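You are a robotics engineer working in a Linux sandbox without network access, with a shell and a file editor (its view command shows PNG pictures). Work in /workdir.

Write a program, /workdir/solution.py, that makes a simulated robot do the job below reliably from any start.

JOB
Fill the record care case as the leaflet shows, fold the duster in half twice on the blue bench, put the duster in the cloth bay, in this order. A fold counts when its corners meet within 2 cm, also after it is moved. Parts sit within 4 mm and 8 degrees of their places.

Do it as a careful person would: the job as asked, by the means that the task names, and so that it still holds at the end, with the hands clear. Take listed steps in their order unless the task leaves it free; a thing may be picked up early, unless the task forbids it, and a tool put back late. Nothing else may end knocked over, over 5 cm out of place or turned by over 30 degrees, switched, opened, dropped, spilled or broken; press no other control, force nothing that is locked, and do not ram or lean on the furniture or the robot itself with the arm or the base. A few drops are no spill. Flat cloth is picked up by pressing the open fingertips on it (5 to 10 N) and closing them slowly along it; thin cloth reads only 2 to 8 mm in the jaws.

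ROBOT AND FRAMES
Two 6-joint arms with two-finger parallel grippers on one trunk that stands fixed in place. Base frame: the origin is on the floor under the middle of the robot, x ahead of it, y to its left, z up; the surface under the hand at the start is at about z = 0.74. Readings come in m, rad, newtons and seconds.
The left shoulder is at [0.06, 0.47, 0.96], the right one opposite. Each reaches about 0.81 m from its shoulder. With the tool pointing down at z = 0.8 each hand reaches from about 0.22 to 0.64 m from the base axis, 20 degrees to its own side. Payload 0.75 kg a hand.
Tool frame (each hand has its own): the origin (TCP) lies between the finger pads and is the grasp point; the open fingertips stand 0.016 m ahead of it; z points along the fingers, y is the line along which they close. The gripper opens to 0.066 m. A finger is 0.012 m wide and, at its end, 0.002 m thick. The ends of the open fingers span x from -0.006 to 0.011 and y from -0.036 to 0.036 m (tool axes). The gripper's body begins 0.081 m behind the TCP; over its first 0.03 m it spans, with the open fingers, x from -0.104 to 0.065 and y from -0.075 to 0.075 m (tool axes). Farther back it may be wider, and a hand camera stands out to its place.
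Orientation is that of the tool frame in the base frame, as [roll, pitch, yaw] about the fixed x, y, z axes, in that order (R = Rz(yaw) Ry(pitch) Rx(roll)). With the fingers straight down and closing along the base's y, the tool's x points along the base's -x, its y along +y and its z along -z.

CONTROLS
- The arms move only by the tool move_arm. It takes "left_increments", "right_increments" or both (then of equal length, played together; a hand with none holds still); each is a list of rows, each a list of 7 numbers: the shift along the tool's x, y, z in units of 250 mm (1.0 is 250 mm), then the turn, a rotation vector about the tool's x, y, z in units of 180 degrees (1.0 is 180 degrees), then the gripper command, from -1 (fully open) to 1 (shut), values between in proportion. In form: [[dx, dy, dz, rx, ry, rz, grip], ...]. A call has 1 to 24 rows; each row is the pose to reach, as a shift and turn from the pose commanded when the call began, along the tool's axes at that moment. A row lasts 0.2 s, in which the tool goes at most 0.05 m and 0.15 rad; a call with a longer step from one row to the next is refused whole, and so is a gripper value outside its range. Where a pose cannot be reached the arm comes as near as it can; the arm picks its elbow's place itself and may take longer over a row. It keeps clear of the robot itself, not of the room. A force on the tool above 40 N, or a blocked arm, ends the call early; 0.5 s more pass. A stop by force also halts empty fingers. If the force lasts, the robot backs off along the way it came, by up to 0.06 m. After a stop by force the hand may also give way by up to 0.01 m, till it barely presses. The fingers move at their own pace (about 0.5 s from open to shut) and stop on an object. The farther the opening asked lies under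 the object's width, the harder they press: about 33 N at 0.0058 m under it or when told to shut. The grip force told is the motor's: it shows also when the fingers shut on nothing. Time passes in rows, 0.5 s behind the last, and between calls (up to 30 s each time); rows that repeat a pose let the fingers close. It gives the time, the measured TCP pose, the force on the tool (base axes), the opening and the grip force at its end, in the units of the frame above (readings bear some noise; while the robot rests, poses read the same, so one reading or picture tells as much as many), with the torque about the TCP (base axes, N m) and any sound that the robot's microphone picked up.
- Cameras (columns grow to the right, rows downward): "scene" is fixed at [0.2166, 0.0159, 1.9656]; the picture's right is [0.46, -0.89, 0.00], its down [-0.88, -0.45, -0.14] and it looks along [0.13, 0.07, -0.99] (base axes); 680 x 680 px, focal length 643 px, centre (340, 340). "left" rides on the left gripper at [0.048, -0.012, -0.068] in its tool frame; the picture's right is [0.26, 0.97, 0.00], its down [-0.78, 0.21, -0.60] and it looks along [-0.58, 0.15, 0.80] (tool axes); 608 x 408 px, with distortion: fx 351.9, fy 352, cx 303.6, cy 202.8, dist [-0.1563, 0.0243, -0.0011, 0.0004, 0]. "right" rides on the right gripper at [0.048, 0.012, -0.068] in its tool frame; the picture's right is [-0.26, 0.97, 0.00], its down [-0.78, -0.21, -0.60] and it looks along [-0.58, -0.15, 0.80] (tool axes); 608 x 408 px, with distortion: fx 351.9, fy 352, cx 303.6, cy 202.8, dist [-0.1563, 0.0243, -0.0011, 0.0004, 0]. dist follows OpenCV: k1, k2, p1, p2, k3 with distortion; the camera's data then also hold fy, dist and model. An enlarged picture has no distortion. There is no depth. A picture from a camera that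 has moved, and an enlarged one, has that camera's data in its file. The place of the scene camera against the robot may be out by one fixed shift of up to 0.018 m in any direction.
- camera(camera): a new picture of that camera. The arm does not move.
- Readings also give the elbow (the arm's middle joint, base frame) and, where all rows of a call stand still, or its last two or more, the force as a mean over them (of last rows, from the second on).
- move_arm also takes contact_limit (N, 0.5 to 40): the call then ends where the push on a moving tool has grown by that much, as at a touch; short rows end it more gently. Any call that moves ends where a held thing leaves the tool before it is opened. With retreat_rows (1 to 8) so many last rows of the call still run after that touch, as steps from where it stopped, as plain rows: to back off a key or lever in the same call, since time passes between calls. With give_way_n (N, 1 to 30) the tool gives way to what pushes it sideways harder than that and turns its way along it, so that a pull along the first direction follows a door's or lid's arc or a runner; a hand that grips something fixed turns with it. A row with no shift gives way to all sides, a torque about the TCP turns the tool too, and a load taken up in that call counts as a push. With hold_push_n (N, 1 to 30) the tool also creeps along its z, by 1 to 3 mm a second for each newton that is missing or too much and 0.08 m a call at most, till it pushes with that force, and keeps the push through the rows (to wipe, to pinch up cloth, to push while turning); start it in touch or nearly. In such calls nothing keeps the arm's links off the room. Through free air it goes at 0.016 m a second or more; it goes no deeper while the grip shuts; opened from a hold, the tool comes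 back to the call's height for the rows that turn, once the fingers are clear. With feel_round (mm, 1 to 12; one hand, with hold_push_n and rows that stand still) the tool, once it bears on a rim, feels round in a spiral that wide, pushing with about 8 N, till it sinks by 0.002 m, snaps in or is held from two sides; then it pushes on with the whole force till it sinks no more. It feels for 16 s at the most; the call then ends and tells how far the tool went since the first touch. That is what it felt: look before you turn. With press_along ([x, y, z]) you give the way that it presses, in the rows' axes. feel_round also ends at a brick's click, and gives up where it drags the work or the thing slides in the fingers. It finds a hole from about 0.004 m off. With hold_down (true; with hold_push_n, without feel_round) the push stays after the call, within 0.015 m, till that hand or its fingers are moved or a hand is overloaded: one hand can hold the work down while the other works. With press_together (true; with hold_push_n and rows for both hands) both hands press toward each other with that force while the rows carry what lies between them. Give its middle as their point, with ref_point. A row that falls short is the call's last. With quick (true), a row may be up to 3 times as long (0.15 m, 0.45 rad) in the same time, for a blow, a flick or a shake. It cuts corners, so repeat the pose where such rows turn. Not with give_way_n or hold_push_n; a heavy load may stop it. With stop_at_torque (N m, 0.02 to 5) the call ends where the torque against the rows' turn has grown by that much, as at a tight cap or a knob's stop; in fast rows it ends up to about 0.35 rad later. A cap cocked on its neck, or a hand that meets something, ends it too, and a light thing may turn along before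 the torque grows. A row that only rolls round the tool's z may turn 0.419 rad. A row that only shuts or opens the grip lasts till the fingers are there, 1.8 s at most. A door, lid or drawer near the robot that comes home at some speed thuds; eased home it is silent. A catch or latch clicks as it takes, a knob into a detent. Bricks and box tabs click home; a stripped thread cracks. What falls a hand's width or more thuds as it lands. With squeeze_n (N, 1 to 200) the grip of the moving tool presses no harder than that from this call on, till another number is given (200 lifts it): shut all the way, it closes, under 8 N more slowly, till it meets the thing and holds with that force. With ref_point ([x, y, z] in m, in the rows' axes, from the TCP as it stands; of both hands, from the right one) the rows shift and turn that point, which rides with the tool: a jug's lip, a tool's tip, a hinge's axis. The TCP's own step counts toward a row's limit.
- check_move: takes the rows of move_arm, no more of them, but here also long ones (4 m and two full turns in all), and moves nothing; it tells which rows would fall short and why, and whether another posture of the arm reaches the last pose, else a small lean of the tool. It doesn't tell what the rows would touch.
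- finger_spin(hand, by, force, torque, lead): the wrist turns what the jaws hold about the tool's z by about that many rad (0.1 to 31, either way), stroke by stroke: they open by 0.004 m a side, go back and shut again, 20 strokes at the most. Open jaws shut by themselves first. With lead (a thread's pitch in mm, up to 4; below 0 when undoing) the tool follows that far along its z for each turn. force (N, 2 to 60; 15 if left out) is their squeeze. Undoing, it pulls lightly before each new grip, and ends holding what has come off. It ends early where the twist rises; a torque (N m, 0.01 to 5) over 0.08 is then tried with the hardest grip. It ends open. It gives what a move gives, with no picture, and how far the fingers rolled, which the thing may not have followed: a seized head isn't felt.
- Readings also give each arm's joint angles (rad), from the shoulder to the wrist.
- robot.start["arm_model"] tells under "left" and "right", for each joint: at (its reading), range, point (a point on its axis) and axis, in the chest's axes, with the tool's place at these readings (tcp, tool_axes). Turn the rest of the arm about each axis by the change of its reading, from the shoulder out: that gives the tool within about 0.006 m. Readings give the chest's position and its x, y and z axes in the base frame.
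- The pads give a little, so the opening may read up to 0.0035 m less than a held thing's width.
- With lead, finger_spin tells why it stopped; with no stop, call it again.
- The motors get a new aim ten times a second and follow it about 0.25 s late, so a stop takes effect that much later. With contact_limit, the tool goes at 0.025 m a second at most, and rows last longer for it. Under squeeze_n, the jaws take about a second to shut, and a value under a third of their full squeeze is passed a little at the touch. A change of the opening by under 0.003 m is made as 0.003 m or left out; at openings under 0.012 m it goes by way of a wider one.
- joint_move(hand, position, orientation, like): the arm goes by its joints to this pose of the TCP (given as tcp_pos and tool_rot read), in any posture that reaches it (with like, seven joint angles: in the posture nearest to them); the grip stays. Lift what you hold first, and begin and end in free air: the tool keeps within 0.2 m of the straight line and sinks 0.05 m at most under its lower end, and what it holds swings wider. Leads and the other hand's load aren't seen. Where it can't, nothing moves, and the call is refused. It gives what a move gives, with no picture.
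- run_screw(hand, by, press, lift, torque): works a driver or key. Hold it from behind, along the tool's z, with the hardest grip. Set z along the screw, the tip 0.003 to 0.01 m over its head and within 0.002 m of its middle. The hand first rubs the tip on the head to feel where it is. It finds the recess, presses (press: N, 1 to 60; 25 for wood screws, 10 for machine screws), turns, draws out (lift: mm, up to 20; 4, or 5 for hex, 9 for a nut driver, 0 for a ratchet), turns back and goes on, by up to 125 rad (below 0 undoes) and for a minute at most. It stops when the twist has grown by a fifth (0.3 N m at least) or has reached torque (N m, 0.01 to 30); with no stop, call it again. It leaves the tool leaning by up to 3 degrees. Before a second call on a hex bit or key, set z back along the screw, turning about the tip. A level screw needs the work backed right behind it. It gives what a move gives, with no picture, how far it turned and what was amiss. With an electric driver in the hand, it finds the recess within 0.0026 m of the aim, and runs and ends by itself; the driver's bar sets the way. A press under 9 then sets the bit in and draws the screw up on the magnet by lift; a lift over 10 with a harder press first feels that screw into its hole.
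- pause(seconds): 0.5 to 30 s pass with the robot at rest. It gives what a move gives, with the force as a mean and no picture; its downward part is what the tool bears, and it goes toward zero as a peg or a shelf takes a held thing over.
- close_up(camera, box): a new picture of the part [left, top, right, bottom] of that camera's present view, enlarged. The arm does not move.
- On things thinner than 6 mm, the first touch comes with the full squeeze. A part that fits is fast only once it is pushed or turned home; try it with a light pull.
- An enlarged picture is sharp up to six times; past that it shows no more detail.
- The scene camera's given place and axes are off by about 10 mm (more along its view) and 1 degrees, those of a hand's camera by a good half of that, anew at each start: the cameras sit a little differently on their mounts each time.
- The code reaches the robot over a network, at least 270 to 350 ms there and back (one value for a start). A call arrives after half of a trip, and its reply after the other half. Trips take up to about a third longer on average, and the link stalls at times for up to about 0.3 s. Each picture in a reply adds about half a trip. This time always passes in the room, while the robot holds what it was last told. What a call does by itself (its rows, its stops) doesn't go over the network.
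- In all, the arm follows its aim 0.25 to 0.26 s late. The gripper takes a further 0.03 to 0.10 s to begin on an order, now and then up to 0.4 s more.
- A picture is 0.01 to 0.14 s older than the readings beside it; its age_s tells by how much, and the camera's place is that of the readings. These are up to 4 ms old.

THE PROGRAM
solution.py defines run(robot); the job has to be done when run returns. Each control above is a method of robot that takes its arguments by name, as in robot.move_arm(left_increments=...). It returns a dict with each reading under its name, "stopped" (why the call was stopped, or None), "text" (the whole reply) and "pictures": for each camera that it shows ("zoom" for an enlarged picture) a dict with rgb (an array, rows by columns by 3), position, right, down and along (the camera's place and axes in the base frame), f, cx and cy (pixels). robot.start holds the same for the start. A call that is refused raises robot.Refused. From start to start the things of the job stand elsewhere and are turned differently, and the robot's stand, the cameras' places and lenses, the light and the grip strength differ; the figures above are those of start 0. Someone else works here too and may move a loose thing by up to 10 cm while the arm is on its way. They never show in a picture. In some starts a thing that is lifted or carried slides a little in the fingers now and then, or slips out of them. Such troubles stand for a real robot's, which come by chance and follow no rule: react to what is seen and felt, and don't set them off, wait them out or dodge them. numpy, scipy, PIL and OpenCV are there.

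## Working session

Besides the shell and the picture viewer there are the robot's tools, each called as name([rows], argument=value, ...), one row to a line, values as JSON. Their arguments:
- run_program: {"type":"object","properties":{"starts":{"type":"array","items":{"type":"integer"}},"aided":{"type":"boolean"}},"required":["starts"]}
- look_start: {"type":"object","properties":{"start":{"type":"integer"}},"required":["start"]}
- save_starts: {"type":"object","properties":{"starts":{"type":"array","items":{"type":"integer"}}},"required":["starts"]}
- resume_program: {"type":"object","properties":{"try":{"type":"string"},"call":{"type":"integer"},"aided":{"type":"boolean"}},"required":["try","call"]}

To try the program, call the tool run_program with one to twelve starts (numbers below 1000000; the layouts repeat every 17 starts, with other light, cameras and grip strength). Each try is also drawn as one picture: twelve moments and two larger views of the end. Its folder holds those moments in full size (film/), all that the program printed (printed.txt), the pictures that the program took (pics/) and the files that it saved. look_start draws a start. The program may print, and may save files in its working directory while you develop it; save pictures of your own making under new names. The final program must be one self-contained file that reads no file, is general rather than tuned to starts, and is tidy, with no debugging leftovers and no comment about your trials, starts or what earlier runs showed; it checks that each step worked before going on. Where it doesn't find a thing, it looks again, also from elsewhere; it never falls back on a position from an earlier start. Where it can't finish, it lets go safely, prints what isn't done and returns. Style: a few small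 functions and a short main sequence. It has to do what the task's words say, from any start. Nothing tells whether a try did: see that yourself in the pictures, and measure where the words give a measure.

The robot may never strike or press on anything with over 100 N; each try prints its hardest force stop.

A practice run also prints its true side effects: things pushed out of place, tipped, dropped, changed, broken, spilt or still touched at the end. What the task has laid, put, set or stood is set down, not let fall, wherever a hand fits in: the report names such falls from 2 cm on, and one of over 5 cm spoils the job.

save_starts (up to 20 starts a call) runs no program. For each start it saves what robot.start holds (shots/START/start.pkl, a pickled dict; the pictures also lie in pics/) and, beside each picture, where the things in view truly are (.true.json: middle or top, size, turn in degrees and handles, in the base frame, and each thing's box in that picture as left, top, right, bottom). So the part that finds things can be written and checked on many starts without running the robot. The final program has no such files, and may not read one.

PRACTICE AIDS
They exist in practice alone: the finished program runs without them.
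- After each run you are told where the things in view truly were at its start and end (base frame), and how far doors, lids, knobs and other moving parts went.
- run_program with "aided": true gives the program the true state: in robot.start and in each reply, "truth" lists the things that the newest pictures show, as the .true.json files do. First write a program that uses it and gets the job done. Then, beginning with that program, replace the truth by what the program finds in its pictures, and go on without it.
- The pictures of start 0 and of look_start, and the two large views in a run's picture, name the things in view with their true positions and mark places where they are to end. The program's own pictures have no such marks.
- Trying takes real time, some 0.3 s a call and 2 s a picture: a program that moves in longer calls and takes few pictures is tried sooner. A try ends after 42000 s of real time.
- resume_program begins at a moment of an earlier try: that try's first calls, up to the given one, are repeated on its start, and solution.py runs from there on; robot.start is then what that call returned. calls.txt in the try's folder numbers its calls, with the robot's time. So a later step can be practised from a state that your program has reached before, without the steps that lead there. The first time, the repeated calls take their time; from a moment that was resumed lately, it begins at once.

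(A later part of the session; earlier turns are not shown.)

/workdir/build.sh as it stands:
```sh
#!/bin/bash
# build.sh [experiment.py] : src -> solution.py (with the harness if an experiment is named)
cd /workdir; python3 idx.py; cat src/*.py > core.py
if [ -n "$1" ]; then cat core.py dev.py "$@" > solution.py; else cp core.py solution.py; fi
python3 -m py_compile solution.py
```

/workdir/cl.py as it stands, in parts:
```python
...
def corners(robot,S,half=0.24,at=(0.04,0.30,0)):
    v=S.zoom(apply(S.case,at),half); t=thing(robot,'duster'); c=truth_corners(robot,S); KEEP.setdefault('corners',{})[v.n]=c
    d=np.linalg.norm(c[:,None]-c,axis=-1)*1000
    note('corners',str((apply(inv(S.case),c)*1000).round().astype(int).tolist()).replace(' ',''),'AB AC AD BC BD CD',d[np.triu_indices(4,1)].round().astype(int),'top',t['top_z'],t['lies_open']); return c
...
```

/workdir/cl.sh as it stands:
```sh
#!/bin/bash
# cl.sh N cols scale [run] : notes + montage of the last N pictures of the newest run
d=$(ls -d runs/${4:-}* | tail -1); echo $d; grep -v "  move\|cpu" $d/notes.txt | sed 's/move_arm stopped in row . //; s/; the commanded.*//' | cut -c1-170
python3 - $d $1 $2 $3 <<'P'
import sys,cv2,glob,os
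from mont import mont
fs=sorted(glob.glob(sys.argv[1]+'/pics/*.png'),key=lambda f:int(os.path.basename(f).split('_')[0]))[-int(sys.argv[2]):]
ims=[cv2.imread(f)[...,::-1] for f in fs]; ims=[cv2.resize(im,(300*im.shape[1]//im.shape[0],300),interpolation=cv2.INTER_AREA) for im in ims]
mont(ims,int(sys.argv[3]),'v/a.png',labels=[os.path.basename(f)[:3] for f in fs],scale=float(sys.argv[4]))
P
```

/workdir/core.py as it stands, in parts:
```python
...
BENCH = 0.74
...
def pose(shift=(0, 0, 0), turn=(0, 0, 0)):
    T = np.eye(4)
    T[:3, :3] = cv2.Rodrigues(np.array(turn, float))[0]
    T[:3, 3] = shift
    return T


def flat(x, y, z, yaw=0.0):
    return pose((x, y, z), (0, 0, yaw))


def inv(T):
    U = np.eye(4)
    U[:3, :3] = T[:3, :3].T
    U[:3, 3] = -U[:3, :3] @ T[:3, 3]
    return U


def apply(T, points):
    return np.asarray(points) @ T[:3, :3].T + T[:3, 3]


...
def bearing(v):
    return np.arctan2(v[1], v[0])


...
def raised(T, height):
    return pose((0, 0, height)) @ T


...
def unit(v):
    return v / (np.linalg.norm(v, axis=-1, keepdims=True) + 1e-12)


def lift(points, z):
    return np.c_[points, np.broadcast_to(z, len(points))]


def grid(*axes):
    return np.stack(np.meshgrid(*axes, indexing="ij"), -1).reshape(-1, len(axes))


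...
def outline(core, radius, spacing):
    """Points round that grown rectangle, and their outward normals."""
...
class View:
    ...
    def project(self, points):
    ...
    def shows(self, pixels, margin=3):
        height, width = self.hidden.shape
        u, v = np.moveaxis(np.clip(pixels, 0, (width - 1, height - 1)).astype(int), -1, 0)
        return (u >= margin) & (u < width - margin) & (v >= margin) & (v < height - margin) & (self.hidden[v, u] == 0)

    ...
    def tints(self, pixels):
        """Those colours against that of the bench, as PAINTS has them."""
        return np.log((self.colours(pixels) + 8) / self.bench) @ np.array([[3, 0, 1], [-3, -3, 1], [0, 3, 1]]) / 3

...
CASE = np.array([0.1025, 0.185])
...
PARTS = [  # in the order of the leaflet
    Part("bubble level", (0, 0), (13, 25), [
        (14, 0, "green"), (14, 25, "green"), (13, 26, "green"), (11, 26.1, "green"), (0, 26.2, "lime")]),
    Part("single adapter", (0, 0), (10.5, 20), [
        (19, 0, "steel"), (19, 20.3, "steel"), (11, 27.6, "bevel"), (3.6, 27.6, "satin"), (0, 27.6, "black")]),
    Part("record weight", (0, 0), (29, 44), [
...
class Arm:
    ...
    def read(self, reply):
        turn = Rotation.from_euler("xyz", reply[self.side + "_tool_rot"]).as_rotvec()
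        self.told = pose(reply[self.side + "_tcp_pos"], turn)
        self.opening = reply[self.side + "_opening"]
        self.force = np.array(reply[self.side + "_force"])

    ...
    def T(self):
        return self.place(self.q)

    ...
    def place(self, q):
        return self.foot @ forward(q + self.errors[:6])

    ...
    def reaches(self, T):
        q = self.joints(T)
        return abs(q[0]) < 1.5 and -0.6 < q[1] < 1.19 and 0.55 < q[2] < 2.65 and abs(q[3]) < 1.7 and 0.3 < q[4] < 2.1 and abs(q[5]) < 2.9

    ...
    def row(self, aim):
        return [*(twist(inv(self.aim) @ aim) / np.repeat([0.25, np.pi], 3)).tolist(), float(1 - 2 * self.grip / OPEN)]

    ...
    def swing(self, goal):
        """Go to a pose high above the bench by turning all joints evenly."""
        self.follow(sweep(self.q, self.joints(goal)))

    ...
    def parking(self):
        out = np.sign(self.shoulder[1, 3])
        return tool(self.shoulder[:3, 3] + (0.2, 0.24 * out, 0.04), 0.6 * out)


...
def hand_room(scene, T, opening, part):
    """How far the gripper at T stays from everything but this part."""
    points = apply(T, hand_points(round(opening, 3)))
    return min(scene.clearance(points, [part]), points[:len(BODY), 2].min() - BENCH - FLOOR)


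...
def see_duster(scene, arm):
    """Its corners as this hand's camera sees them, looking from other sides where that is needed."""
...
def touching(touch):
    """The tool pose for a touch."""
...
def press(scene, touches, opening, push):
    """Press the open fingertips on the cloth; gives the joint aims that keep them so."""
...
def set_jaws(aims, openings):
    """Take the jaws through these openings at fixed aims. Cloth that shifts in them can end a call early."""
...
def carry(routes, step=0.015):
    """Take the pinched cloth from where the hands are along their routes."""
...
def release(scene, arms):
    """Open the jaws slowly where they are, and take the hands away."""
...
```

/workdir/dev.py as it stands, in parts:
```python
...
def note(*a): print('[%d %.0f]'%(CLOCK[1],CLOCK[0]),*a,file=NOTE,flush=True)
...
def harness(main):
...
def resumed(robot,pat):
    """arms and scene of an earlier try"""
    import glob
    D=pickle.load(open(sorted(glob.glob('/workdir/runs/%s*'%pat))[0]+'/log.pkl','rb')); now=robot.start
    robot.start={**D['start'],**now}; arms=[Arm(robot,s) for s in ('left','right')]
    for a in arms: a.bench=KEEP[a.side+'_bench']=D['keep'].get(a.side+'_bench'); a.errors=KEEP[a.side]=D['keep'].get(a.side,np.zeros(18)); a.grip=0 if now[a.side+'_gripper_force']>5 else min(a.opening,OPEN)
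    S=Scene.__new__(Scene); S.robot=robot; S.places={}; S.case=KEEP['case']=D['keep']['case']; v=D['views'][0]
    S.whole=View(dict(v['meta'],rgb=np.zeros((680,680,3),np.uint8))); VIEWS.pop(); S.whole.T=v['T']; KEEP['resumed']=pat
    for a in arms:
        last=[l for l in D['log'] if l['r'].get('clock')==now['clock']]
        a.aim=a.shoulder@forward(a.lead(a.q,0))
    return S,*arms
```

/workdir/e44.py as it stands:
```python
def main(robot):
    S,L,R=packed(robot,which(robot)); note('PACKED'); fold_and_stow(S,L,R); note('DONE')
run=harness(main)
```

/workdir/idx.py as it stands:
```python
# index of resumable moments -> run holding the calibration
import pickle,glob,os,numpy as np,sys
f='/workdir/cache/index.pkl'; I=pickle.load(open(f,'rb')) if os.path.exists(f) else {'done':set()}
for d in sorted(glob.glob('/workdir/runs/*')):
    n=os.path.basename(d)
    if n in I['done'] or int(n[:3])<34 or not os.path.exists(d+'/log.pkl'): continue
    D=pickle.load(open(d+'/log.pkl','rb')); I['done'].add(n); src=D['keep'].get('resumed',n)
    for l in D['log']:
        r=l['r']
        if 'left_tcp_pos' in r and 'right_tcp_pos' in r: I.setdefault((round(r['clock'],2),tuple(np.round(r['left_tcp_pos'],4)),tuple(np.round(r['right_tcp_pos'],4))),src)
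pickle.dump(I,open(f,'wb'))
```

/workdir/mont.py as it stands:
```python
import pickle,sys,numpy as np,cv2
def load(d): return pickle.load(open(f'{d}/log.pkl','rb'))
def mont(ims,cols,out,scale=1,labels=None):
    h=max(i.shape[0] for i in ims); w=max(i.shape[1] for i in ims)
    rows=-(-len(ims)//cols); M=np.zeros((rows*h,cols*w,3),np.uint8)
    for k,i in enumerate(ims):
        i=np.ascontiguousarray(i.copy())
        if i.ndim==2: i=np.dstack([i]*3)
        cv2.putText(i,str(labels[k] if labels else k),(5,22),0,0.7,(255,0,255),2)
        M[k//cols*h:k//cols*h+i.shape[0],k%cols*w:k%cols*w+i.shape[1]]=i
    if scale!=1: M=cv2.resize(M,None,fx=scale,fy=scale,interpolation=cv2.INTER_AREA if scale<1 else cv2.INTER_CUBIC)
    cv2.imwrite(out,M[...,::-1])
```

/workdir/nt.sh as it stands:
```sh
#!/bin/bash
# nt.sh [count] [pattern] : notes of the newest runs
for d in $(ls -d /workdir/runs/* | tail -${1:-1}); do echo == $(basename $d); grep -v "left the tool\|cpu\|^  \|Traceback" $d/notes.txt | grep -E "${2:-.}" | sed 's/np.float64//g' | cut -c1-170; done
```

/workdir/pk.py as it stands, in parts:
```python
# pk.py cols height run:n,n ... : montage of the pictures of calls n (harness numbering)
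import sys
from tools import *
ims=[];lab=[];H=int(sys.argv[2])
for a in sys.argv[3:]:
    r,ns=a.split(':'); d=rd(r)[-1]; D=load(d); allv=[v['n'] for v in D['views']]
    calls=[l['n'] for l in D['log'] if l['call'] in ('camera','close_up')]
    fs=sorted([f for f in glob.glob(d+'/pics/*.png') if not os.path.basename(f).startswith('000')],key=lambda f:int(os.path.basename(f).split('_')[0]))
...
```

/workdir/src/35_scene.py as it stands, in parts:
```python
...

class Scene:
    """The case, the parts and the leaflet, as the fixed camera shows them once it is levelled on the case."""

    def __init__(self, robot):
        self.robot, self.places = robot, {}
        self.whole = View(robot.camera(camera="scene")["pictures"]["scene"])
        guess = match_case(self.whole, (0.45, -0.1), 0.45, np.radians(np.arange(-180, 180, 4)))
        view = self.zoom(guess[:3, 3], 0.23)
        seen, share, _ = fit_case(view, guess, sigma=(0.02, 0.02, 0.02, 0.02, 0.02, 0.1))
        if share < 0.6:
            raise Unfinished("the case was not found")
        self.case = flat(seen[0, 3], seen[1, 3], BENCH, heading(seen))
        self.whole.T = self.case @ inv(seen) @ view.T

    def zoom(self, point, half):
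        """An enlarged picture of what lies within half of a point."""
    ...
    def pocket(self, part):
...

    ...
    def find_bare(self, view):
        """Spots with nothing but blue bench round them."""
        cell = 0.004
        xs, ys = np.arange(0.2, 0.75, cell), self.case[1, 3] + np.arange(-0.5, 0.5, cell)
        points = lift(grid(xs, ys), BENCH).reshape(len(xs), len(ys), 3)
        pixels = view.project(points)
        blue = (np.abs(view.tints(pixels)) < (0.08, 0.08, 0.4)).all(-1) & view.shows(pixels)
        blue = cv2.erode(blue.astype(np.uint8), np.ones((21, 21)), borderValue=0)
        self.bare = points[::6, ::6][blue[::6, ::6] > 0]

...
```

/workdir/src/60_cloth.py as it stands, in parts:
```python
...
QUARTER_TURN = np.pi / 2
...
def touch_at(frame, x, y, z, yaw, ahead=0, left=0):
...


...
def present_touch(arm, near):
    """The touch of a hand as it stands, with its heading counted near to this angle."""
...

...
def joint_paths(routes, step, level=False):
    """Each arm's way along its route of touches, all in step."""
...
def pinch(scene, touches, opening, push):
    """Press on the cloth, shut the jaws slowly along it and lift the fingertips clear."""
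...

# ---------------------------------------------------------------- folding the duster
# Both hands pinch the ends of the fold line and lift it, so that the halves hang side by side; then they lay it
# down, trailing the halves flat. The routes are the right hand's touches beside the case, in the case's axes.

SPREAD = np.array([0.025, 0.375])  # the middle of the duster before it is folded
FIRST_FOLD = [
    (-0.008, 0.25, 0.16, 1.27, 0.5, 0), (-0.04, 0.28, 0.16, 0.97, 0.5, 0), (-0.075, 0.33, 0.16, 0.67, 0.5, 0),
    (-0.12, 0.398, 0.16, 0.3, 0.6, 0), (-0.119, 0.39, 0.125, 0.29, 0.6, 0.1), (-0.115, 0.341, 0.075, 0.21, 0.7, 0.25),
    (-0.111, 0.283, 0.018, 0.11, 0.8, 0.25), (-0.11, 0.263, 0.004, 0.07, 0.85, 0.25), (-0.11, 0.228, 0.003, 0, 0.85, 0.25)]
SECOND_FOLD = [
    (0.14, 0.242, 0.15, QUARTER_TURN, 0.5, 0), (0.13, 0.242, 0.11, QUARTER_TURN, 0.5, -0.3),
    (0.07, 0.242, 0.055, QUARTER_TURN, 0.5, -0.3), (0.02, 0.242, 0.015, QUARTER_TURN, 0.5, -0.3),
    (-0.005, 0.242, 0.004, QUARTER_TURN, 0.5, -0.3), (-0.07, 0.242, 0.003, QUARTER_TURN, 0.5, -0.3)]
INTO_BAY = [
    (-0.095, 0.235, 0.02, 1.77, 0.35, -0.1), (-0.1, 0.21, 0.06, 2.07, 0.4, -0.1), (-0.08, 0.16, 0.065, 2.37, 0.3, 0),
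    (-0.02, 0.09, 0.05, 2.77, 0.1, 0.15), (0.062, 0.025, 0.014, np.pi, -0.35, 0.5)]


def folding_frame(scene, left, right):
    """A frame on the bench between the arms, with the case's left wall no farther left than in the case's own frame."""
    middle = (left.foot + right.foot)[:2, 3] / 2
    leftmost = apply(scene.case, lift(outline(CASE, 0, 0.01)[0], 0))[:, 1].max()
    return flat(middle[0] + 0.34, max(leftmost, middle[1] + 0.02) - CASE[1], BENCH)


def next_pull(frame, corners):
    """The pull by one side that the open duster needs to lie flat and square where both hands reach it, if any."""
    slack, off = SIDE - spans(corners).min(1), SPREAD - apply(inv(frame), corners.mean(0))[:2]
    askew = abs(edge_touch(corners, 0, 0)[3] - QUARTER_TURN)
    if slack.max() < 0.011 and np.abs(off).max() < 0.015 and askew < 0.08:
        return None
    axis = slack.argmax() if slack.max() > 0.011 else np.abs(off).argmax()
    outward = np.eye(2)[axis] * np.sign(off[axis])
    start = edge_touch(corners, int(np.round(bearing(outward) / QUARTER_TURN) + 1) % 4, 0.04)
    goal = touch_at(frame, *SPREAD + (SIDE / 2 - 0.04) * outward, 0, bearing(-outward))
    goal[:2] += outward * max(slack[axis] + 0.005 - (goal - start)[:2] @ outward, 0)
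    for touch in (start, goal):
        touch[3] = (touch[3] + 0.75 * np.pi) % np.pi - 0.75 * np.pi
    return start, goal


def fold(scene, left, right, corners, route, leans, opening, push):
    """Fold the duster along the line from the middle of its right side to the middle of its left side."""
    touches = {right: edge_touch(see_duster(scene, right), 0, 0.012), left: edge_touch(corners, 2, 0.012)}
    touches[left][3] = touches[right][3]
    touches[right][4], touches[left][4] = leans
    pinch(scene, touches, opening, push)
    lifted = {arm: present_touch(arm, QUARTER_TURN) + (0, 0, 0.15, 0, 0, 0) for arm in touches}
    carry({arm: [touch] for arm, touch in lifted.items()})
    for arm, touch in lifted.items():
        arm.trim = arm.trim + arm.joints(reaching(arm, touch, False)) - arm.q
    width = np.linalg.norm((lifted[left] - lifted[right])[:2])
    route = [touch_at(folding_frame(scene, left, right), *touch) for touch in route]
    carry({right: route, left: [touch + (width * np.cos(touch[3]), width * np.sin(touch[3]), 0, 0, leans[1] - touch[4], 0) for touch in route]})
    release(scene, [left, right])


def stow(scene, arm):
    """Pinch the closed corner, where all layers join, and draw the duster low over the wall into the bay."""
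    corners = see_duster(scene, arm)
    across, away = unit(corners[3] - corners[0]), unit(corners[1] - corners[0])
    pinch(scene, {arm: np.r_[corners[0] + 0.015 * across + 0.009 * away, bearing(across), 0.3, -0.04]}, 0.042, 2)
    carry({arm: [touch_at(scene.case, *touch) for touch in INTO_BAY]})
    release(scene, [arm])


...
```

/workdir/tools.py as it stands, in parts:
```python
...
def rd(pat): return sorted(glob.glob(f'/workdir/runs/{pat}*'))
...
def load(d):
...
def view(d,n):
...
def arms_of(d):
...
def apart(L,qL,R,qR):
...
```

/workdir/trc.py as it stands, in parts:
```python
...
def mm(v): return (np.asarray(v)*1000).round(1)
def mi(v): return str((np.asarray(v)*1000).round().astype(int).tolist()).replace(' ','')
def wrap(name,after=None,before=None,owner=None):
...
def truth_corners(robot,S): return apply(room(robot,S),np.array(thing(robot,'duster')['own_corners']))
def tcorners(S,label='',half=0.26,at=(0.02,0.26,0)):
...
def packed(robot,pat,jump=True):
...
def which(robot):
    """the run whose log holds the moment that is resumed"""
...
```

```bash
cd /workdir && python3 - <<'E'
s=open('src/60_cloth.py').read()
a=s.index('# ---------------------------------------------------------------- folding the duster'); b=s.index('def next_pull')
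s=s[:a]+'''# ---------------------------------------------------------------- folding the duster
# Both hands pinch the ends of the fold line and lift it, so that the halves hang side by side. They are laid down
# trailing, as a layer that is pushed keeps a wave; the second time they are drawn up over the bench's edge.
# The routes are the right hand's touches: in the folding frame for the folds, in the case's frame into the bay.

SPREAD = np.array([0.17, 0.19])  # the middle of the duster before it is folded
FIRST_FOLD = [
    (0.14, 0.065, 0.16, 1.27, 0.5, 0), (0.108, 0.095, 0.16, 0.97, 0.5, 0), (0.073, 0.145, 0.16, 0.67, 0.5, 0),
    (0.024, 0.215, 0.147, 0.3, 0.6, 0.1), (0.026, 0.175, 0.125, 0.23, 0.65, 0.25), (0.028, 0.13, 0.095, 0.15, 0.7, 0.25),
    (0.03, 0.093, 0.06, 0.08, 0.75, 0.25), (0.03, 0.063, 0.025, 0.03, 0.8, 0.25), (0.03, 0.043, 0.004, 0, 0.85, 0.25)]
SECOND_FOLD = [
    (-0.035, 0.057, 0.15, QUARTER_TURN, 0.5, 0), (-0.035, 0.057, 0.03, QUARTER_TURN, 0.5, 0.1),
    (0.02, 0.057, 0.012, QUARTER_TURN, 0.5, 0.3), (0.175, 0.057, 0.005, QUARTER_TURN, 0.5, 0.3)]
INTO_BAY = [
    (-0.01, 0.215, 0.025, 1.37, 0.4, 0), (-0.045, 0.17, 0.06, 1.07, 0.4, 0), (-0.03, 0.11, 0.055, 1.17, 0.3, 0),
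    (0.01, 0.055, 0.035, 1.37, 0.2, -0.1), (0.062, 0.025, 0.014, QUARTER_TURN, -0.3, -0.3)]


def folding_frame(scene, left, right):
    """A frame on the bench's near edge, between the arms and clear of the case's left wall."""
    leftmost = apply(scene.case, lift(outline(CASE, 0, 0.01)[0], 0))[:, 1].max()
    return flat(scene.edge, max(leftmost, (left.foot + right.foot)[1, 3] / 2 + 0.02), BENCH)


'''+s[b:]
s=s.replace("width = np.linalg.norm((lifted[left] - lifted[right])[:2])","width = np.linalg.norm((lifted[left] - lifted[right])[:2]) + 0.004")
open('src/60_cloth.py','w').write(s)
s=open('src/35_scene.py').read()
s=s.replace('''        self.whole.T = self.case @ inv(seen) @ view.T
''','''        self.whole.T = self.case @ inv(seen) @ view.T
        self.edge = bench_edge(self.whole, self.case)
''')
s=s.replace('''class Scene:''','''def blue_map(view, xs, ys):
    """Where the view shows the bare bench, on a grid."""
    pixels = view.project(lift(grid(xs, ys), BENCH)).reshape(len(xs), len(ys), 2)
    return ((np.abs(view.tints(pixels)) < (0.08, 0.08, 0.4)).all(-1) & view.shows(pixels)).astype(np.uint8)


def bench_edge(view, case):
    """How far ahead of the robot the bench begins."""
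    xs = np.arange(0.1, 0.5, 0.002)
    blue = cv2.morphologyEx(blue_map(view, xs, case[1, 3] + np.arange(-0.2, 0.7, 0.004)), cv2.MORPH_OPEN, np.ones((7, 5)))
    return np.quantile(xs[blue.argmax(0)][blue.any(0)], 0.7)


class Scene:''')
s=s.replace('''        points = lift(grid(xs, ys), BENCH).reshape(len(xs), len(ys), 3)
        pixels = view.project(points)
        blue = (np.abs(view.tints(pixels)) < (0.08, 0.08, 0.4)).all(-1) & view.shows(pixels)
        blue = cv2.erode(blue.astype(np.uint8), np.ones((21, 21)), borderValue=0)
        self.bare = points[::6, ::6][blue[::6, ::6] > 0]''','''        blue = cv2.erode(blue_map(view, xs, ys), np.ones((21, 21)), borderValue=0)
        self.bare = lift(grid(xs[::6], ys[::6]), BENCH)[blue[::6, ::6].ravel() > 0]''')
open('src/35_scene.py','w').write(s)
s=open('dev.py').read()
s=s.replace("KEEP['resumed']=pat","KEEP['resumed']=pat; S.edge=S.case[0,3]-0.148")
open('dev.py','w').write(s)
E
sed -n '/^def touching/,/^def present/p' src/60_cloth.py | head -3; grep -n "INTO_BAY" -A1 e33.py | head -3
cat > t23.py <<'E'
from tools import *
for d in rd('070'):
    D=load(d); L,R=arms_of(d); S=Scene.__new__(Scene); S.case=D['keep']['case']; S.edge=S.case[0,3]-0.148; S.leaflet=None; S.places={p:S.pocket(p) for p in PARTS}; F=folding_frame(S,L,R); out=[]
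    ang=lambda a,q: np.degrees(np.arccos(min(1,-a.place(q)[2,2])))
    for route,w,al in ((FIRST_FOLD,0.276,0),(SECOND_FOLD,0.112,-0.25)):
        r=[touch_at(F,*t) for t in route]; P=joint_paths({R:r,L:[t+(w*np.cos(t[3]),w*np.sin(t[3]),0,0,al-t[4],0) for t in r]},0.015)
        out+=[[int(max(ang(a,q) for q in P[a])) for a in (L,R)],'ap',int(1000*min(apart(L,a,R,b) for a,b in zip(P[L],P[R]))),'room',int(1000*min(hand_room(S,R.place(q),0.02,None) for q in P[R])),'jump',int(np.degrees(max(np.abs(np.diff(P[a],axis=0)).max() for a in P))),'ok',all(a.reaches(a.place(q)) for a in P for q in P[a]),'|']
    P=joint_paths({R:[touch_at(S.case,*t) for t in INTO_BAY]},0.015)[R]
    out+=[int(max(ang(R,q) for q in P)),'room',[int(1000*hand_room(S,R.place(q),0.02,None)) for q in P[::3]+P[-1:]],'jump',int(np.degrees(np.abs(np.diff(P,axis=0)).max())),np.degrees(P[-1]).round()]
    print(d[-8:],*out)
E
./build.sh trc.py e44.py; python3 t23.py
```

```text
def touching(touch):
    """The tool pose for a touch."""
    ahead, left = flat(0, 0, 0, touch[3])[:3, :2].T
_start10 [33, 55] ap 76 room 19 jump 6 ok True | [21, 39] ap 26 room 4 jump 5 ok True | 22 room [7, 20, 29, 40, 31, 23, 27, 23, 18] jump 4 [ 49.  51.  69. -26.  65. -28.]
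_start11 [29, 55] ap 83 room 19 jump 6 ok True | [21, 39] ap 24 room 3 jump 5 ok True | 22 room [7, 20, 29, 40, 31, 23, 27, 23, 18] jump 4 [ 49.  51.  69. -26.  66. -31.]
_start12 [30, 54] ap 71 room 19 jump 6 ok True | [21, 39] ap 17 room 3 jump 5 ok True | 22 room [7, 20, 29, 40, 31, 23, 27, 23, 18] jump 4 [ 50.  52.  67. -28.  68. -31.]
_start13 [32, 55] ap 81 room 19 jump 6 ok True | [21, 38] ap 13 room 3 jump 4 ok True | 22 room [7, 20, 29, 40, 31, 23, 27, 23, 18] jump 5 [ 52.  51.  69. -32.  63. -27.]
_start14 [34, 56] ap 66 room 19 jump 6 ok True | [21, 39] ap 14 room 3 jump 4 ok True | 22 room [7, 20, 29, 40, 31, 23, 27, 23, 18] jump 5 [ 51.  51.  70. -28.  64. -29.]
_start15 [32, 53] ap 70 room 19 jump 6 ok True | [21, 38] ap 29 room 4 jump 5 ok True | 22 room [7, 20, 29, 40, 31, 23, 27, 23, 18] jump 4 [ 49.  51.  70. -24.  64. -31.]
_start16 [30, 53] ap 83 room 19 jump 6 ok True | [21, 38] ap 13 room 5 jump 4 ok True | 22 room [7, 20, 29, 40, 31, 23, 27, 23, 18] jump 4 [ 51.  51.  69. -28.  65. -29.]
0_start7 [33, 51] ap 63 room 19 jump 6 ok True | [21, 37] ap 17 room 28 jump 5 ok True | 22 room [7, 20, 29, 40, 31, 23, 27, 23, 18] jump 8 [ 31.  32. 108. -37.  41. -37.]
0_start9 [30, 54] ap 68 room 19 jump 6 ok True | [21, 38] ap 25 room 4 jump 5 ok True | 22 room [7, 20, 29, 40, 31, 23, 27, 23, 18] jump 4 [ 49.  51.  69. -24.  65. -31.]
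```

```bash
cd /workdir && python3 - <<'E'
s=open('src/60_cloth.py').read()
s=s.replace("0.057,","0.061,")
s=s.replace('''    across, away = unit(corners[3] - corners[0]), unit(corners[1] - corners[0])
    pinch(scene, {arm: np.r_[corners[0] + 0.015 * across + 0.009 * away, bearing(across), 0.3, -0.04]}, 0.042, 2)''','''    across, inward = unit(corners[2] - corners[1]), unit(corners[0] - corners[1])
    pinch(scene, {arm: np.r_[corners[1] + 0.015 * across + 0.009 * inward, bearing(across), 0.3, 0.04]}, 0.042, 2)''')
open('src/60_cloth.py','w').write(s)
E
cat >> trc.py <<'E'
def tips(S,*arms): return [mi(apply(inv(S.case),present_touch(a,0)[:3])) for a in arms]
SC=[]
wrap('fold_and_stow',before=lambda S,L,R: SC.append(S))
def _carry(r,routes,*a):
    S=SC and SC[-1]
    if S and S.robot.truth and len(routes)==2 and min(a.T[2,3] for a in routes)>BENCH+0.1:
        S.robot.camera(camera='scene'); note('LIFTED',*tips(S,*routes),mi(apply(inv(S.case),truth_corners(S.robot,S))))
wrap('carry',_carry)
E
./build.sh trc.py e44.py
```

```text
(no output)
```

resume_program(try="070_start9", call=276, aided=true)

```text
start 9: the program ran to its end; ended at 1225 s after 189 calls; force stops 0; side effects: none; picture: runs/080_start9/film.png
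truly, at the start (base frame, m): wash bottle middle [0.633, -0.164, 0.788], turned -69.0 degrees; stylus fluid bottle middle [0.695, -0.207, 0.771], turned -76.0 degrees; stylus brush middle [0.576, -0.209, 0.761], turned -60.0 degrees; record weight middle [0.642, -0.058, 0.762], turned -104.0 degrees; single adapter middle [0.543, -0.126, 0.754], turned -114.0 degrees; bubble level middle [0.549, -0.278, 0.753], turned -62.0 degrees; record brush middle [0.564, 0.064, 0.755], turned -78.0 degrees; spare stylus pod middle [0.644, -0.343, 0.756], turned -113.0 degrees; duster middle [0.47, 0.271, 0.742], its own corners [[0.301, 0.39, 0.741], [0.341, 0.115, 0.741], [0.637, 0.146, 0.741], [0.594, 0.438, 0.741]], 98% lying open; blue bench top [0.625, 0.1, 0.74], turned -90.0 degrees; cloth bay top [0.4, -0.071, 0.746], turned -90.0 degrees
truly, at the end (base frame, m): wash bottle middle [0.466, -0.201, 0.794], turned -24.0 degrees; stylus fluid bottle middle [0.466, -0.257, 0.777], turned -29.0 degrees; stylus brush middle [0.466, -0.309, 0.767], turned 1.0 degrees; record weight middle [0.4, -0.205, 0.768], turned -43.0 degrees; single adapter middle [0.4, -0.264, 0.76], turned -54.0 degrees; bubble level middle [0.4, -0.313, 0.759], turned 29.0 degrees; record brush middle [0.334, -0.225, 0.761], turned -90.0 degrees; spare stylus pod middle [0.334, -0.308, 0.762], turned 91.0 degrees; duster middle [0.39, 0.136, 0.743], its own corners [[0.308, 0.19, 0.741], [0.309, 0.19, 0.744], [0.306, 0.191, 0.743], [0.307, 0.19, 0.742]], 26% lying open; blue bench top [0.625, 0.1, 0.74], turned -90.0 degrees; cloth bay top [0.4, -0.071, 0.746], turned -90.0 degrees
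<run_path>.Unfinished: there is no room for the hand at the duster
```

resume_program(try="070_start7", call=214, aided=true)

```text
start 7: the program ran to its end; ended at 1031 s after 172 calls; force stops 1, the hardest at 40 N; side effects: none; picture: runs/081_start7/film.png
truly, at the start (base frame, m): wash bottle middle [0.683, -0.301, 0.788], turned -70.0 degrees; stylus fluid bottle middle [0.623, -0.301, 0.771], turned -59.0 degrees; stylus brush middle [0.65, -0.492, 0.761], turned -99.0 degrees; record weight middle [0.635, -0.212, 0.762], turned -78.0 degrees; single adapter middle [0.541, -0.311, 0.754], turned -95.0 degrees; bubble level middle [0.613, -0.451, 0.753], turned -89.0 degrees; record brush middle [0.543, -0.22, 0.755], turned -88.0 degrees; spare stylus pod middle [0.684, -0.413, 0.756], turned -61.0 degrees; duster middle [0.47, 0.071, 0.742], its own corners [[0.301, 0.19, 0.741], [0.341, -0.085, 0.741], [0.637, -0.054, 0.741], [0.594, 0.238, 0.741]], 98% lying open; blue bench top [0.625, -0.1, 0.74], turned -90.0 degrees; cloth bay top [0.4, -0.271, 0.746], turned -90.0 degrees; record care case middle [0.4, -0.355, 0.755], turned -90.0 degrees
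truly, at the end (base frame, m): wash bottle middle [0.466, -0.4, 0.794], turned -130.0 degrees; stylus fluid bottle middle [0.467, -0.456, 0.777], turned -89.0 degrees; stylus brush middle [0.467, -0.508, 0.767], turned 171.0 degrees; record weight middle [0.4, -0.405, 0.768], turned 12.0 degrees; single adapter middle [0.401, -0.463, 0.76], turned -156.0 degrees; bubble level middle [0.401, -0.512, 0.759], turned -149.0 degrees; record brush middle [0.334, -0.424, 0.761], turned 90.0 degrees; spare stylus pod middle [0.335, -0.508, 0.762], turned 1.0 degrees; duster middle [0.403, -0.277, 0.748], its own corners [[0.34, -0.199, 0.747], [0.342, -0.203, 0.75], [0.333, -0.204, 0.748], [0.335, -0.203, 0.747]], 26% lying open; blue bench top [0.625, -0.1, 0.74], turned -90.0 degrees; cloth bay top [0.4, -0.271, 0.746], turned -90.0 degrees
```

```bash
cd /workdir && ./nt.sh 2 'LIFTED|pinched|TRUE|REPLY|RETRY|BAY|Err|Unf|Retry'
```

```text
== 080_start9
[17 783] TRUE released [[-105,531,1],[-117,233,1],[179,225,1],[188,521,1]] d [298 417 293 296 419 296] top 0.743
[45 855] pinched [('r', 1.8), ('l', 1.8)]
[47 859] LIFTED [30,244,160] [47,513,161] [[45,524,25],[20,230,26],[29,229,24],[47,525,25]]
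[59 897] TRUE released [[173,358,2],[-125,368,1],[-128,363,1],[170,358,1]] d [298 301   3   6 295 298] top 0.756
[92 976] pinched [('r', 1.8), ('l', 3.2)]
[94 980] LIFTED [19,242,151] [25,348,154] [[42,358,22],[10,361,28],[12,366,21],[39,365,22]]
[105 1016] TRUE released [[-99,368,1],[-99,369,4],[-101,371,3],[-100,369,2]] d [3 4 2 3 2 2] top 0.761
[132 1082] RETRY cloth Retry('the duster is not in the jaws') [0.0661, 0.0]
[141 1103] TRUE released [[-98,357,1],[-98,357,4],[-100,358,3],[-99,357,2]] d [3 3 1 2 2 2] top 0.755
[168 1168] RETRY cloth Retry('the duster is not in the jaws') [0.0661, 0.0]
[177 1190] TRUE released [[-92,345,1],[-91,345,4],[-94,346,3],[-93,345,2]] d [3 3 1 3 3 2] top 0.756
<run_path>.Unfinished: there is no room for the hand at the duster
== 081_start7
[16 609] TRUE released [[-125,699,1],[-111,402,1],[180,413,1],[173,710,1]] d [297 418 298 291 419 297] top 0.743
[46 680] pinched [('r', 1.8), ('l', 1.8)]
[48 684] LIFTED [30,422,147] [30,694,159] [[32,709,20],[24,413,12],[29,413,11],[35,710,21]]
[50 694] REPLY move_arm right hand out of reach, approached as far as the arm can: row 15 (row 15: the arm would meet the robot's body; short by 0.03 m and 0.035 rad)
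[51 695] REPLY move_arm right hand out of reach, approached as far as the arm can: row 1 (row 1: the arm would meet the robot's body; short by 0.025 m and 0.052 rad)
[52 696] REPLY move_arm right hand out of reach, approached as far as the arm can: row 1 (row 1: the arm would meet the robot's body; short by 0.023 m and 0.052 rad)
[53 697] REPLY move_arm right hand out of reach, approached as far as the arm can: row 1 (row 1: the arm would meet the robot's body; short by 0.024 m and 0.052 rad)
[53 697] RETRY cloth Retry('an arm is held up') [0.0018, 0.0018]
[63 723] TRUE released [[165,569,2],[-131,562,1],[-137,555,1],[161,571,1]] d [296 302   5   9 292 298] top 0.755
[79 777] REPLY move_arm stopped in row 17 (left hand): the force on the tool passed its limit at 40 N (the readings are from after the stop); the commanded pose is now th
[79 777] RETRY cloth Retry('stopped in row 17 (left hand): the force on the tool passed its limit at 40 N (the readings a [0.0451, 0.0449]
[85 796] TRUE released [[170,567,2],[-126,564,1],[-132,557,1],[166,569,1]] d [296 302   5   9 292 298] top 0.755
[117 873] pinched [('r', 2.2), ('l', 2.9)]
[119 876] LIFTED [22,437,148] [23,552,154] [[23,560,22],[-5,581,49],[5,568,21],[17,567,20]]
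[130 919] TRUE released [[-100,562,1],[-90,568,3],[-104,562,2],[-104,560,1]] d [12  4  4 15 16  2] top 0.757
[157 983] pinched [('r', 2.2)]
[166 1014] TRUE released [[-60,156,7],[-58,152,10],[-67,151,8],[-65,152,7]] d [5 9 6 9 8 2] top 0.759
[172 1030] TRUE END [[-60,156,7],[-58,152,10],[-67,151,8],[-65,152,7]] d [5 9 6 9 8 2] top 0.759
[172 1030] IN_BAY True
```

```bash
cd /workdir && sed -n '/^\[105 /,$p' runs/080_start9/notes.txt | grep -E "see|pressed" | sed 's/np.float64//g' | cut -c1-150;  grep -E "pressed" runs/081_start7/notes.txt | sed 's/np.float64//g' | cut -c1-150; python3 pk.py 3 420 080:105,110,116,141,152 081:172
```

```text
[111 1034] see l [[-107,219],[46,221],[51,365],[-102,370]] spans [[152,154],[151,145]] off [[3,-2],[3,-1],[1,1],[2,-1]]
[117 1053] see r [[-106,218],[47,228],[52,368],[-102,373]] spans [[154,154],[154,140]] off [[3,-4],[3,-3],[1,-2],[2,-3]]
[120 1066] pressed [('r', '[2,2,2]', 'roll', (0.026), 'lean', 0.76, 10.0)]
[147 1120] see l [[-84,208],[63,229],[51,374],[-101,357]] spans [[149,153],[151,145]] off [[3,0],[3,0],[1,1],[2,0]]
[153 1139] see r [[-84,208],[65,234],[51,377],[-101,359]] spans [[151,153],[152,144]] off [[3,-2],[3,-2],[1,-1],[2,-2]]
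[156 1152] pressed [('r', '[3,3,7]', 'roll', (-0.175), 'lean', 0.65, 11.0)]
[183 1206] see l [[-63,198],[82,235],[55,378],[-95,345]] spans [[150,153],[150,146]] off [[3,0],[4,0],[1,1],[2,0]]
[189 1225] see r [[-62,198],[83,241],[55,382],[-94,347]] spans [[152,154],[152,143]] off [[2,-2],[3,-2],[0,-1],[1,-2]]
[12 596] pressed [('l', '[2,-1,4]', 'roll', (0.007), 'lean', 0.01, 14.0)]
[32 661] pressed [('r', '[3,2,2]', 'roll', (-0.006), 'lean', 0.53, 15.0), ('l', '[3,-1,4]', 'roll', (-0.008), 'lean', -0.01, 24.0)]
[101 849] pressed [('r', '[2,2,2]', 'roll', (0.0), 'lean', 0.54, 28.0), ('l', '[4,-2,2]', 'roll', (-0.009), 'lean', -0.26, 33.0)]
[145 966] pressed [('r', '[3,3,6]', 'roll', (-0.14), 'lean', 0.58, 12.0)]
```

View /workdir/v/a.png

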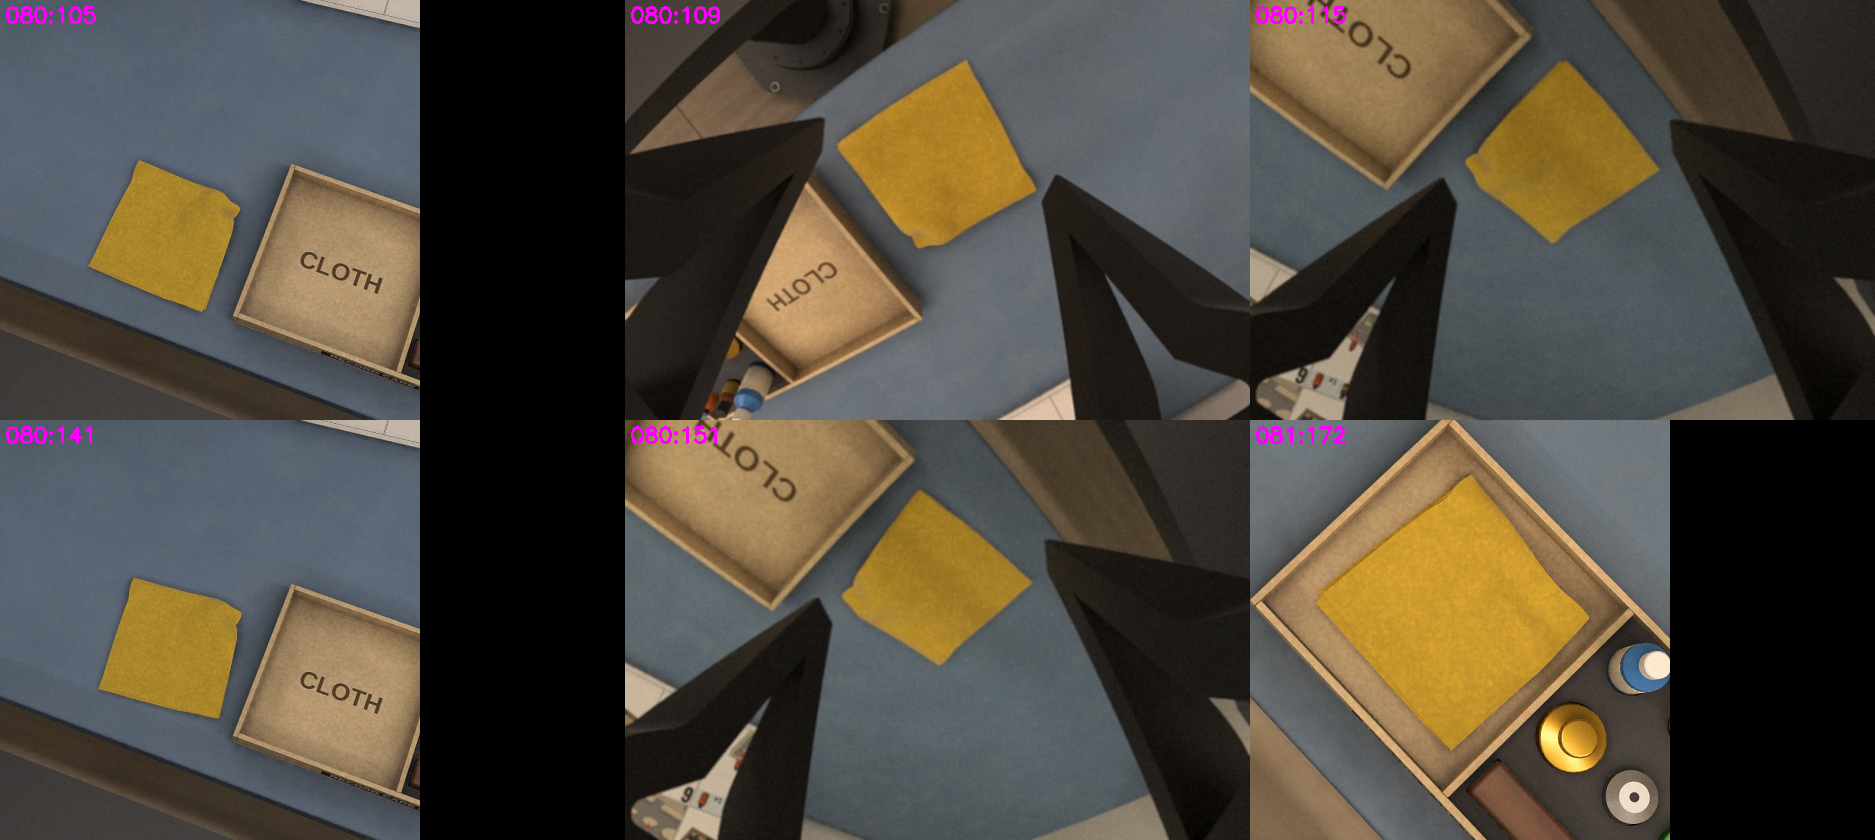

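```bash
cd /workdir
cat > e46.py <<'E'
def watch1(S,a,touch,opening,push,pics=(0,3,5,7,10)):
    aims=press(S,{a:touch},opening,push); out=[]
    for k,g in enumerate(np.linspace(opening,0,11)[1:].tolist()+[0]):
        set_jaws(aims,[g]); out.append((mm(a.opening).item(),mi(present_touch(a,0)[:3]-touch[:3]),round(a.T[2,1],3).item(),a.force[2].round().item()))
        if k in pics: S.robot.close_up(camera='right',box=[150,10,450,235])
    note('W',*out[::2])
    try: carry({a: [present_touch(a, touch[3]) + (0, 0, 0.01, 0, 0, 0)]}, 0.004)
    except Retry as e: note(e)
    S.robot.close_up(camera='right',box=[150,10,450,235]); note('W',a.opening)
def main(robot):
    S,L,R=packed(robot,which(robot)); c=see_duster(S,R)
    across, inward = unit(c[2] - c[1]), unit(c[0] - c[1])
    watch1(S,R,np.r_[c[1] + 0.015 * across + 0.009 * inward, bearing(across), 0.3, 0.04],0.042,2); tcorners(S)
run=harness(main)
E
./build.sh trc.py e46.py
```

```text
(no output)
```

resume_program(try="080_start9", call=381, aided=true)

```text
start 9: the program ran to its end; ended at 1072 s after 31 calls; force stops 0; side effects: rk cloth is still touched; picture: runs/082_start9/film.png
truly, at the start (base frame, m): wash bottle middle [0.633, -0.164, 0.788], turned -69.0 degrees; stylus fluid bottle middle [0.695, -0.207, 0.771], turned -76.0 degrees; stylus brush middle [0.576, -0.209, 0.761], turned -60.0 degrees; record weight middle [0.642, -0.058, 0.762], turned -104.0 degrees; single adapter middle [0.543, -0.126, 0.754], turned -114.0 degrees; bubble level middle [0.549, -0.278, 0.753], turned -62.0 degrees; record brush middle [0.564, 0.064, 0.755], turned -78.0 degrees; spare stylus pod middle [0.644, -0.343, 0.756], turned -113.0 degrees; duster middle [0.47, 0.271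, 0.742], its own corners [[0.301, 0.39, 0.741], [0.341, 0.115, 0.741], [0.637, 0.146, 0.741], [0.594, 0.438, 0.741]], 98% lying open; blue bench top [0.625, 0.1, 0.74], turned -90.0 degrees; cloth bay top [0.4, -0.071, 0.746], turned -90.0 degrees
truly, at the end (base frame, m): wash bottle middle [0.466, -0.201, 0.794], turned -24.0 degrees; stylus fluid bottle middle [0.466, -0.257, 0.777], turned -29.0 degrees; stylus brush middle [0.466, -0.309, 0.767], turned 1.0 degrees; single adapter middle [0.4, -0.264, 0.76], turned -54.0 degrees; record brush middle [0.334, -0.225, 0.761], turned -90.0 degrees; duster middle [0.378, 0.137, 0.744], its own corners [[0.306, 0.204, 0.741], [0.306, 0.203, 0.744], [0.304, 0.204, 0.743], [0.305, 0.204, 0.742]], 24% lying open; blue bench top [0.625, 0.1, 0.74], turned -90.0 degrees; cloth bay top [0.4, -0.071, 0.746], turned -90.0 degrees; record care case middle [0.4, -0.155, 0.755], turned -90.0 degrees; leaflet middle [0.85, -0.003, 0.873], turned -84.0 degrees
```

```bash
cd /workdir && sed -i 's/cut -c1-170/cut -c1-${W:-170}/' nt.sh; W=400 ./nt.sh; ./cl.sh 7 4 1 >/dev/null
```

```text
== 082_start9
[9 1039] see r [[-106,219],[48,228],[52,368],[-102,373]] spans [[155,154],[155,140]] off [[3,-5],[3,-4],[1,-2],[2,-4]]
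[12 1052] pressed [('r', '[2,2,3]', 'roll', (0.018), 'lean', 0.77, 8.0)]
[28 1068] W (38.1, '[2,2,3]', 0.019, 8.0) (29.7, '[2,3,3]', 0.022, 9.0) (21.0, '[2,3,3]', 0.022, 7.0) (10.5, '[2,4,3]', 0.021, 7.0) (3.8, '[3,3,3]', 0.02, 7.0) (1.8, '[3,4,3]', 0.019, 8.0)
[30 1070] W 0.0018
[31 1070] TRUE  [[-94,359,1],[-94,358,4],[-96,359,3],[-95,359,2]] d [3 3 1 2 2 1] top 0.768
```

View /workdir/v/a.png

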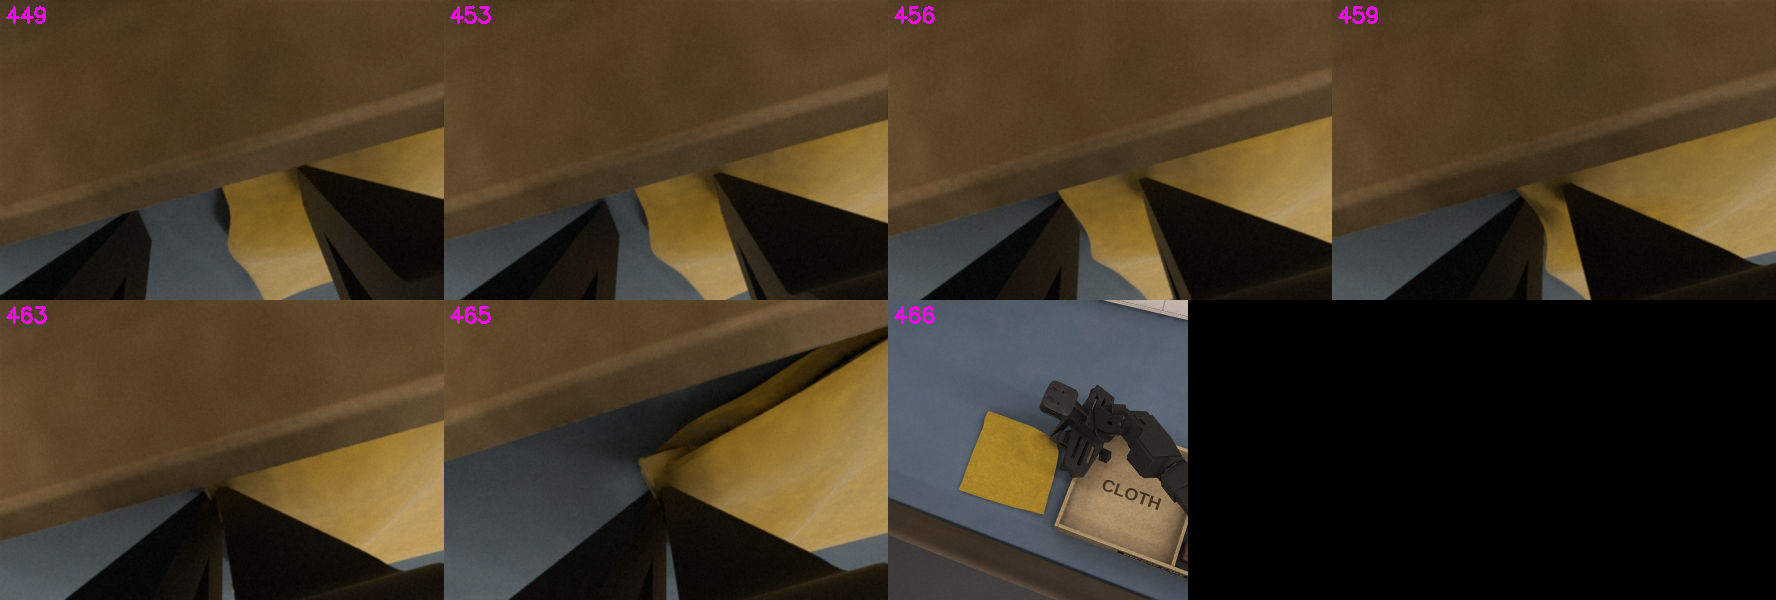

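```bash
cd /workdir && cat >> e46.py <<'E'
import re
def body_margin(robot,a,T):
    a.swing(raised(pose((0.1,0,0))@T,0.08*(T[2,3]<0.85)))
    r=robot._r.check_move(**{a.side+'_increments':[a.row(pose((0.1-0.01*k,0,0))@T) for k in range(24)]})
    m=re.findall(r'rows? (\d+)[^;()]*body',r['text']); return round(T[0,3]+0.1-0.01*(min(map(int,m))-1),2) if m else r['text'][:60]
def main(robot):
    S,L,R=packed(robot,which(robot)); c=see_duster(S,R); c0=c.copy()
    across, inward = unit(c[2] - c[1]), unit(c[0] - c[1])
    watch1(S,R,np.r_[c[1] + 0.015 * across + 0.013 * inward, bearing(across), 0.3, 0.0],0.046,8); tcorners(S); release(S,[R])
    R.errors=np.zeros(18); L.errors=np.zeros(18)
    for yaw,ah,le in ((0,0.85,0.25),(0,0.6,0.25),(0,0.4,0.25),(np.pi/2,0.5,0)):
        note('BODY r',yaw,ah,[(y,z,body_margin(robot,R,touching(np.r_[0.27,y,z,yaw,ah,le]))) for y,z in ((0.0,0.78),(0.05,0.78),(0.1,0.78),(0.1,0.9))])
    R.swing(R.parking())
    note('BODY l',[(y,z,body_margin(robot,L,touching(np.r_[0.27,y,z,np.pi/2,-0.25,0]))) for y,z in ((0.14,0.78),(0.2,0.78),(0.14,0.9),(0.2,0.9))])
run=harness(main)
E
./build.sh trc.py e46.py
```

```text
(no output)
```

resume_program(try="080_start9", call=381, aided=true)

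```text
start 9: the program ran to its end; ended at 1169 s after 83 calls; force stops 0; side effects: none; picture: runs/083_start9/film.png
truly, at the start (base frame, m): wash bottle middle [0.633, -0.164, 0.788], turned -69.0 degrees; stylus fluid bottle middle [0.695, -0.207, 0.771], turned -76.0 degrees; stylus brush middle [0.576, -0.209, 0.761], turned -60.0 degrees; record weight middle [0.642, -0.058, 0.762], turned -104.0 degrees; single adapter middle [0.543, -0.126, 0.754], turned -114.0 degrees; bubble level middle [0.549, -0.278, 0.753], turned -62.0 degrees; record brush middle [0.564, 0.064, 0.755], turned -78.0 degrees; spare stylus pod middle [0.644, -0.343, 0.756], turned -113.0 degrees; duster middle [0.47, 0.271, 0.742], its own corners [[0.301, 0.39, 0.741], [0.341, 0.115, 0.741], [0.637, 0.146, 0.741], [0.594, 0.438, 0.741]], 98% lying open; blue bench top [0.625, 0.1, 0.74], turned -90.0 degrees; cloth bay top [0.4, -0.071, 0.746], turned -90.0 degrees
truly, at the end (base frame, m): wash bottle middle [0.466, -0.201, 0.794], turned -24.0 degrees; stylus fluid bottle middle [0.466, -0.257, 0.777], turned -29.0 degrees; stylus brush middle [0.466, -0.309, 0.767], turned 1.0 degrees; record weight middle [0.4, -0.205, 0.768], turned -43.0 degrees; single adapter middle [0.4, -0.264, 0.76], turned -54.0 degrees; bubble level middle [0.4, -0.313, 0.759], turned 29.0 degrees; record brush middle [0.334, -0.225, 0.761], turned -90.0 degrees; spare stylus pod middle [0.334, -0.308, 0.762], turned 91.0 degrees; duster middle [0.375, 0.14, 0.743], its own corners [[0.304, 0.207, 0.741], [0.304, 0.206, 0.744], [0.301, 0.208, 0.743], [0.303, 0.208, 0.742]], 25% lying open; blue bench top [0.625, 0.1, 0.74], turned -90.0 degrees; cloth bay top [0.4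, -0.071, 0.746], turned -90.0 degrees; record care case middle [0.4, -0.155, 0.755], turned -90.0 degrees
```

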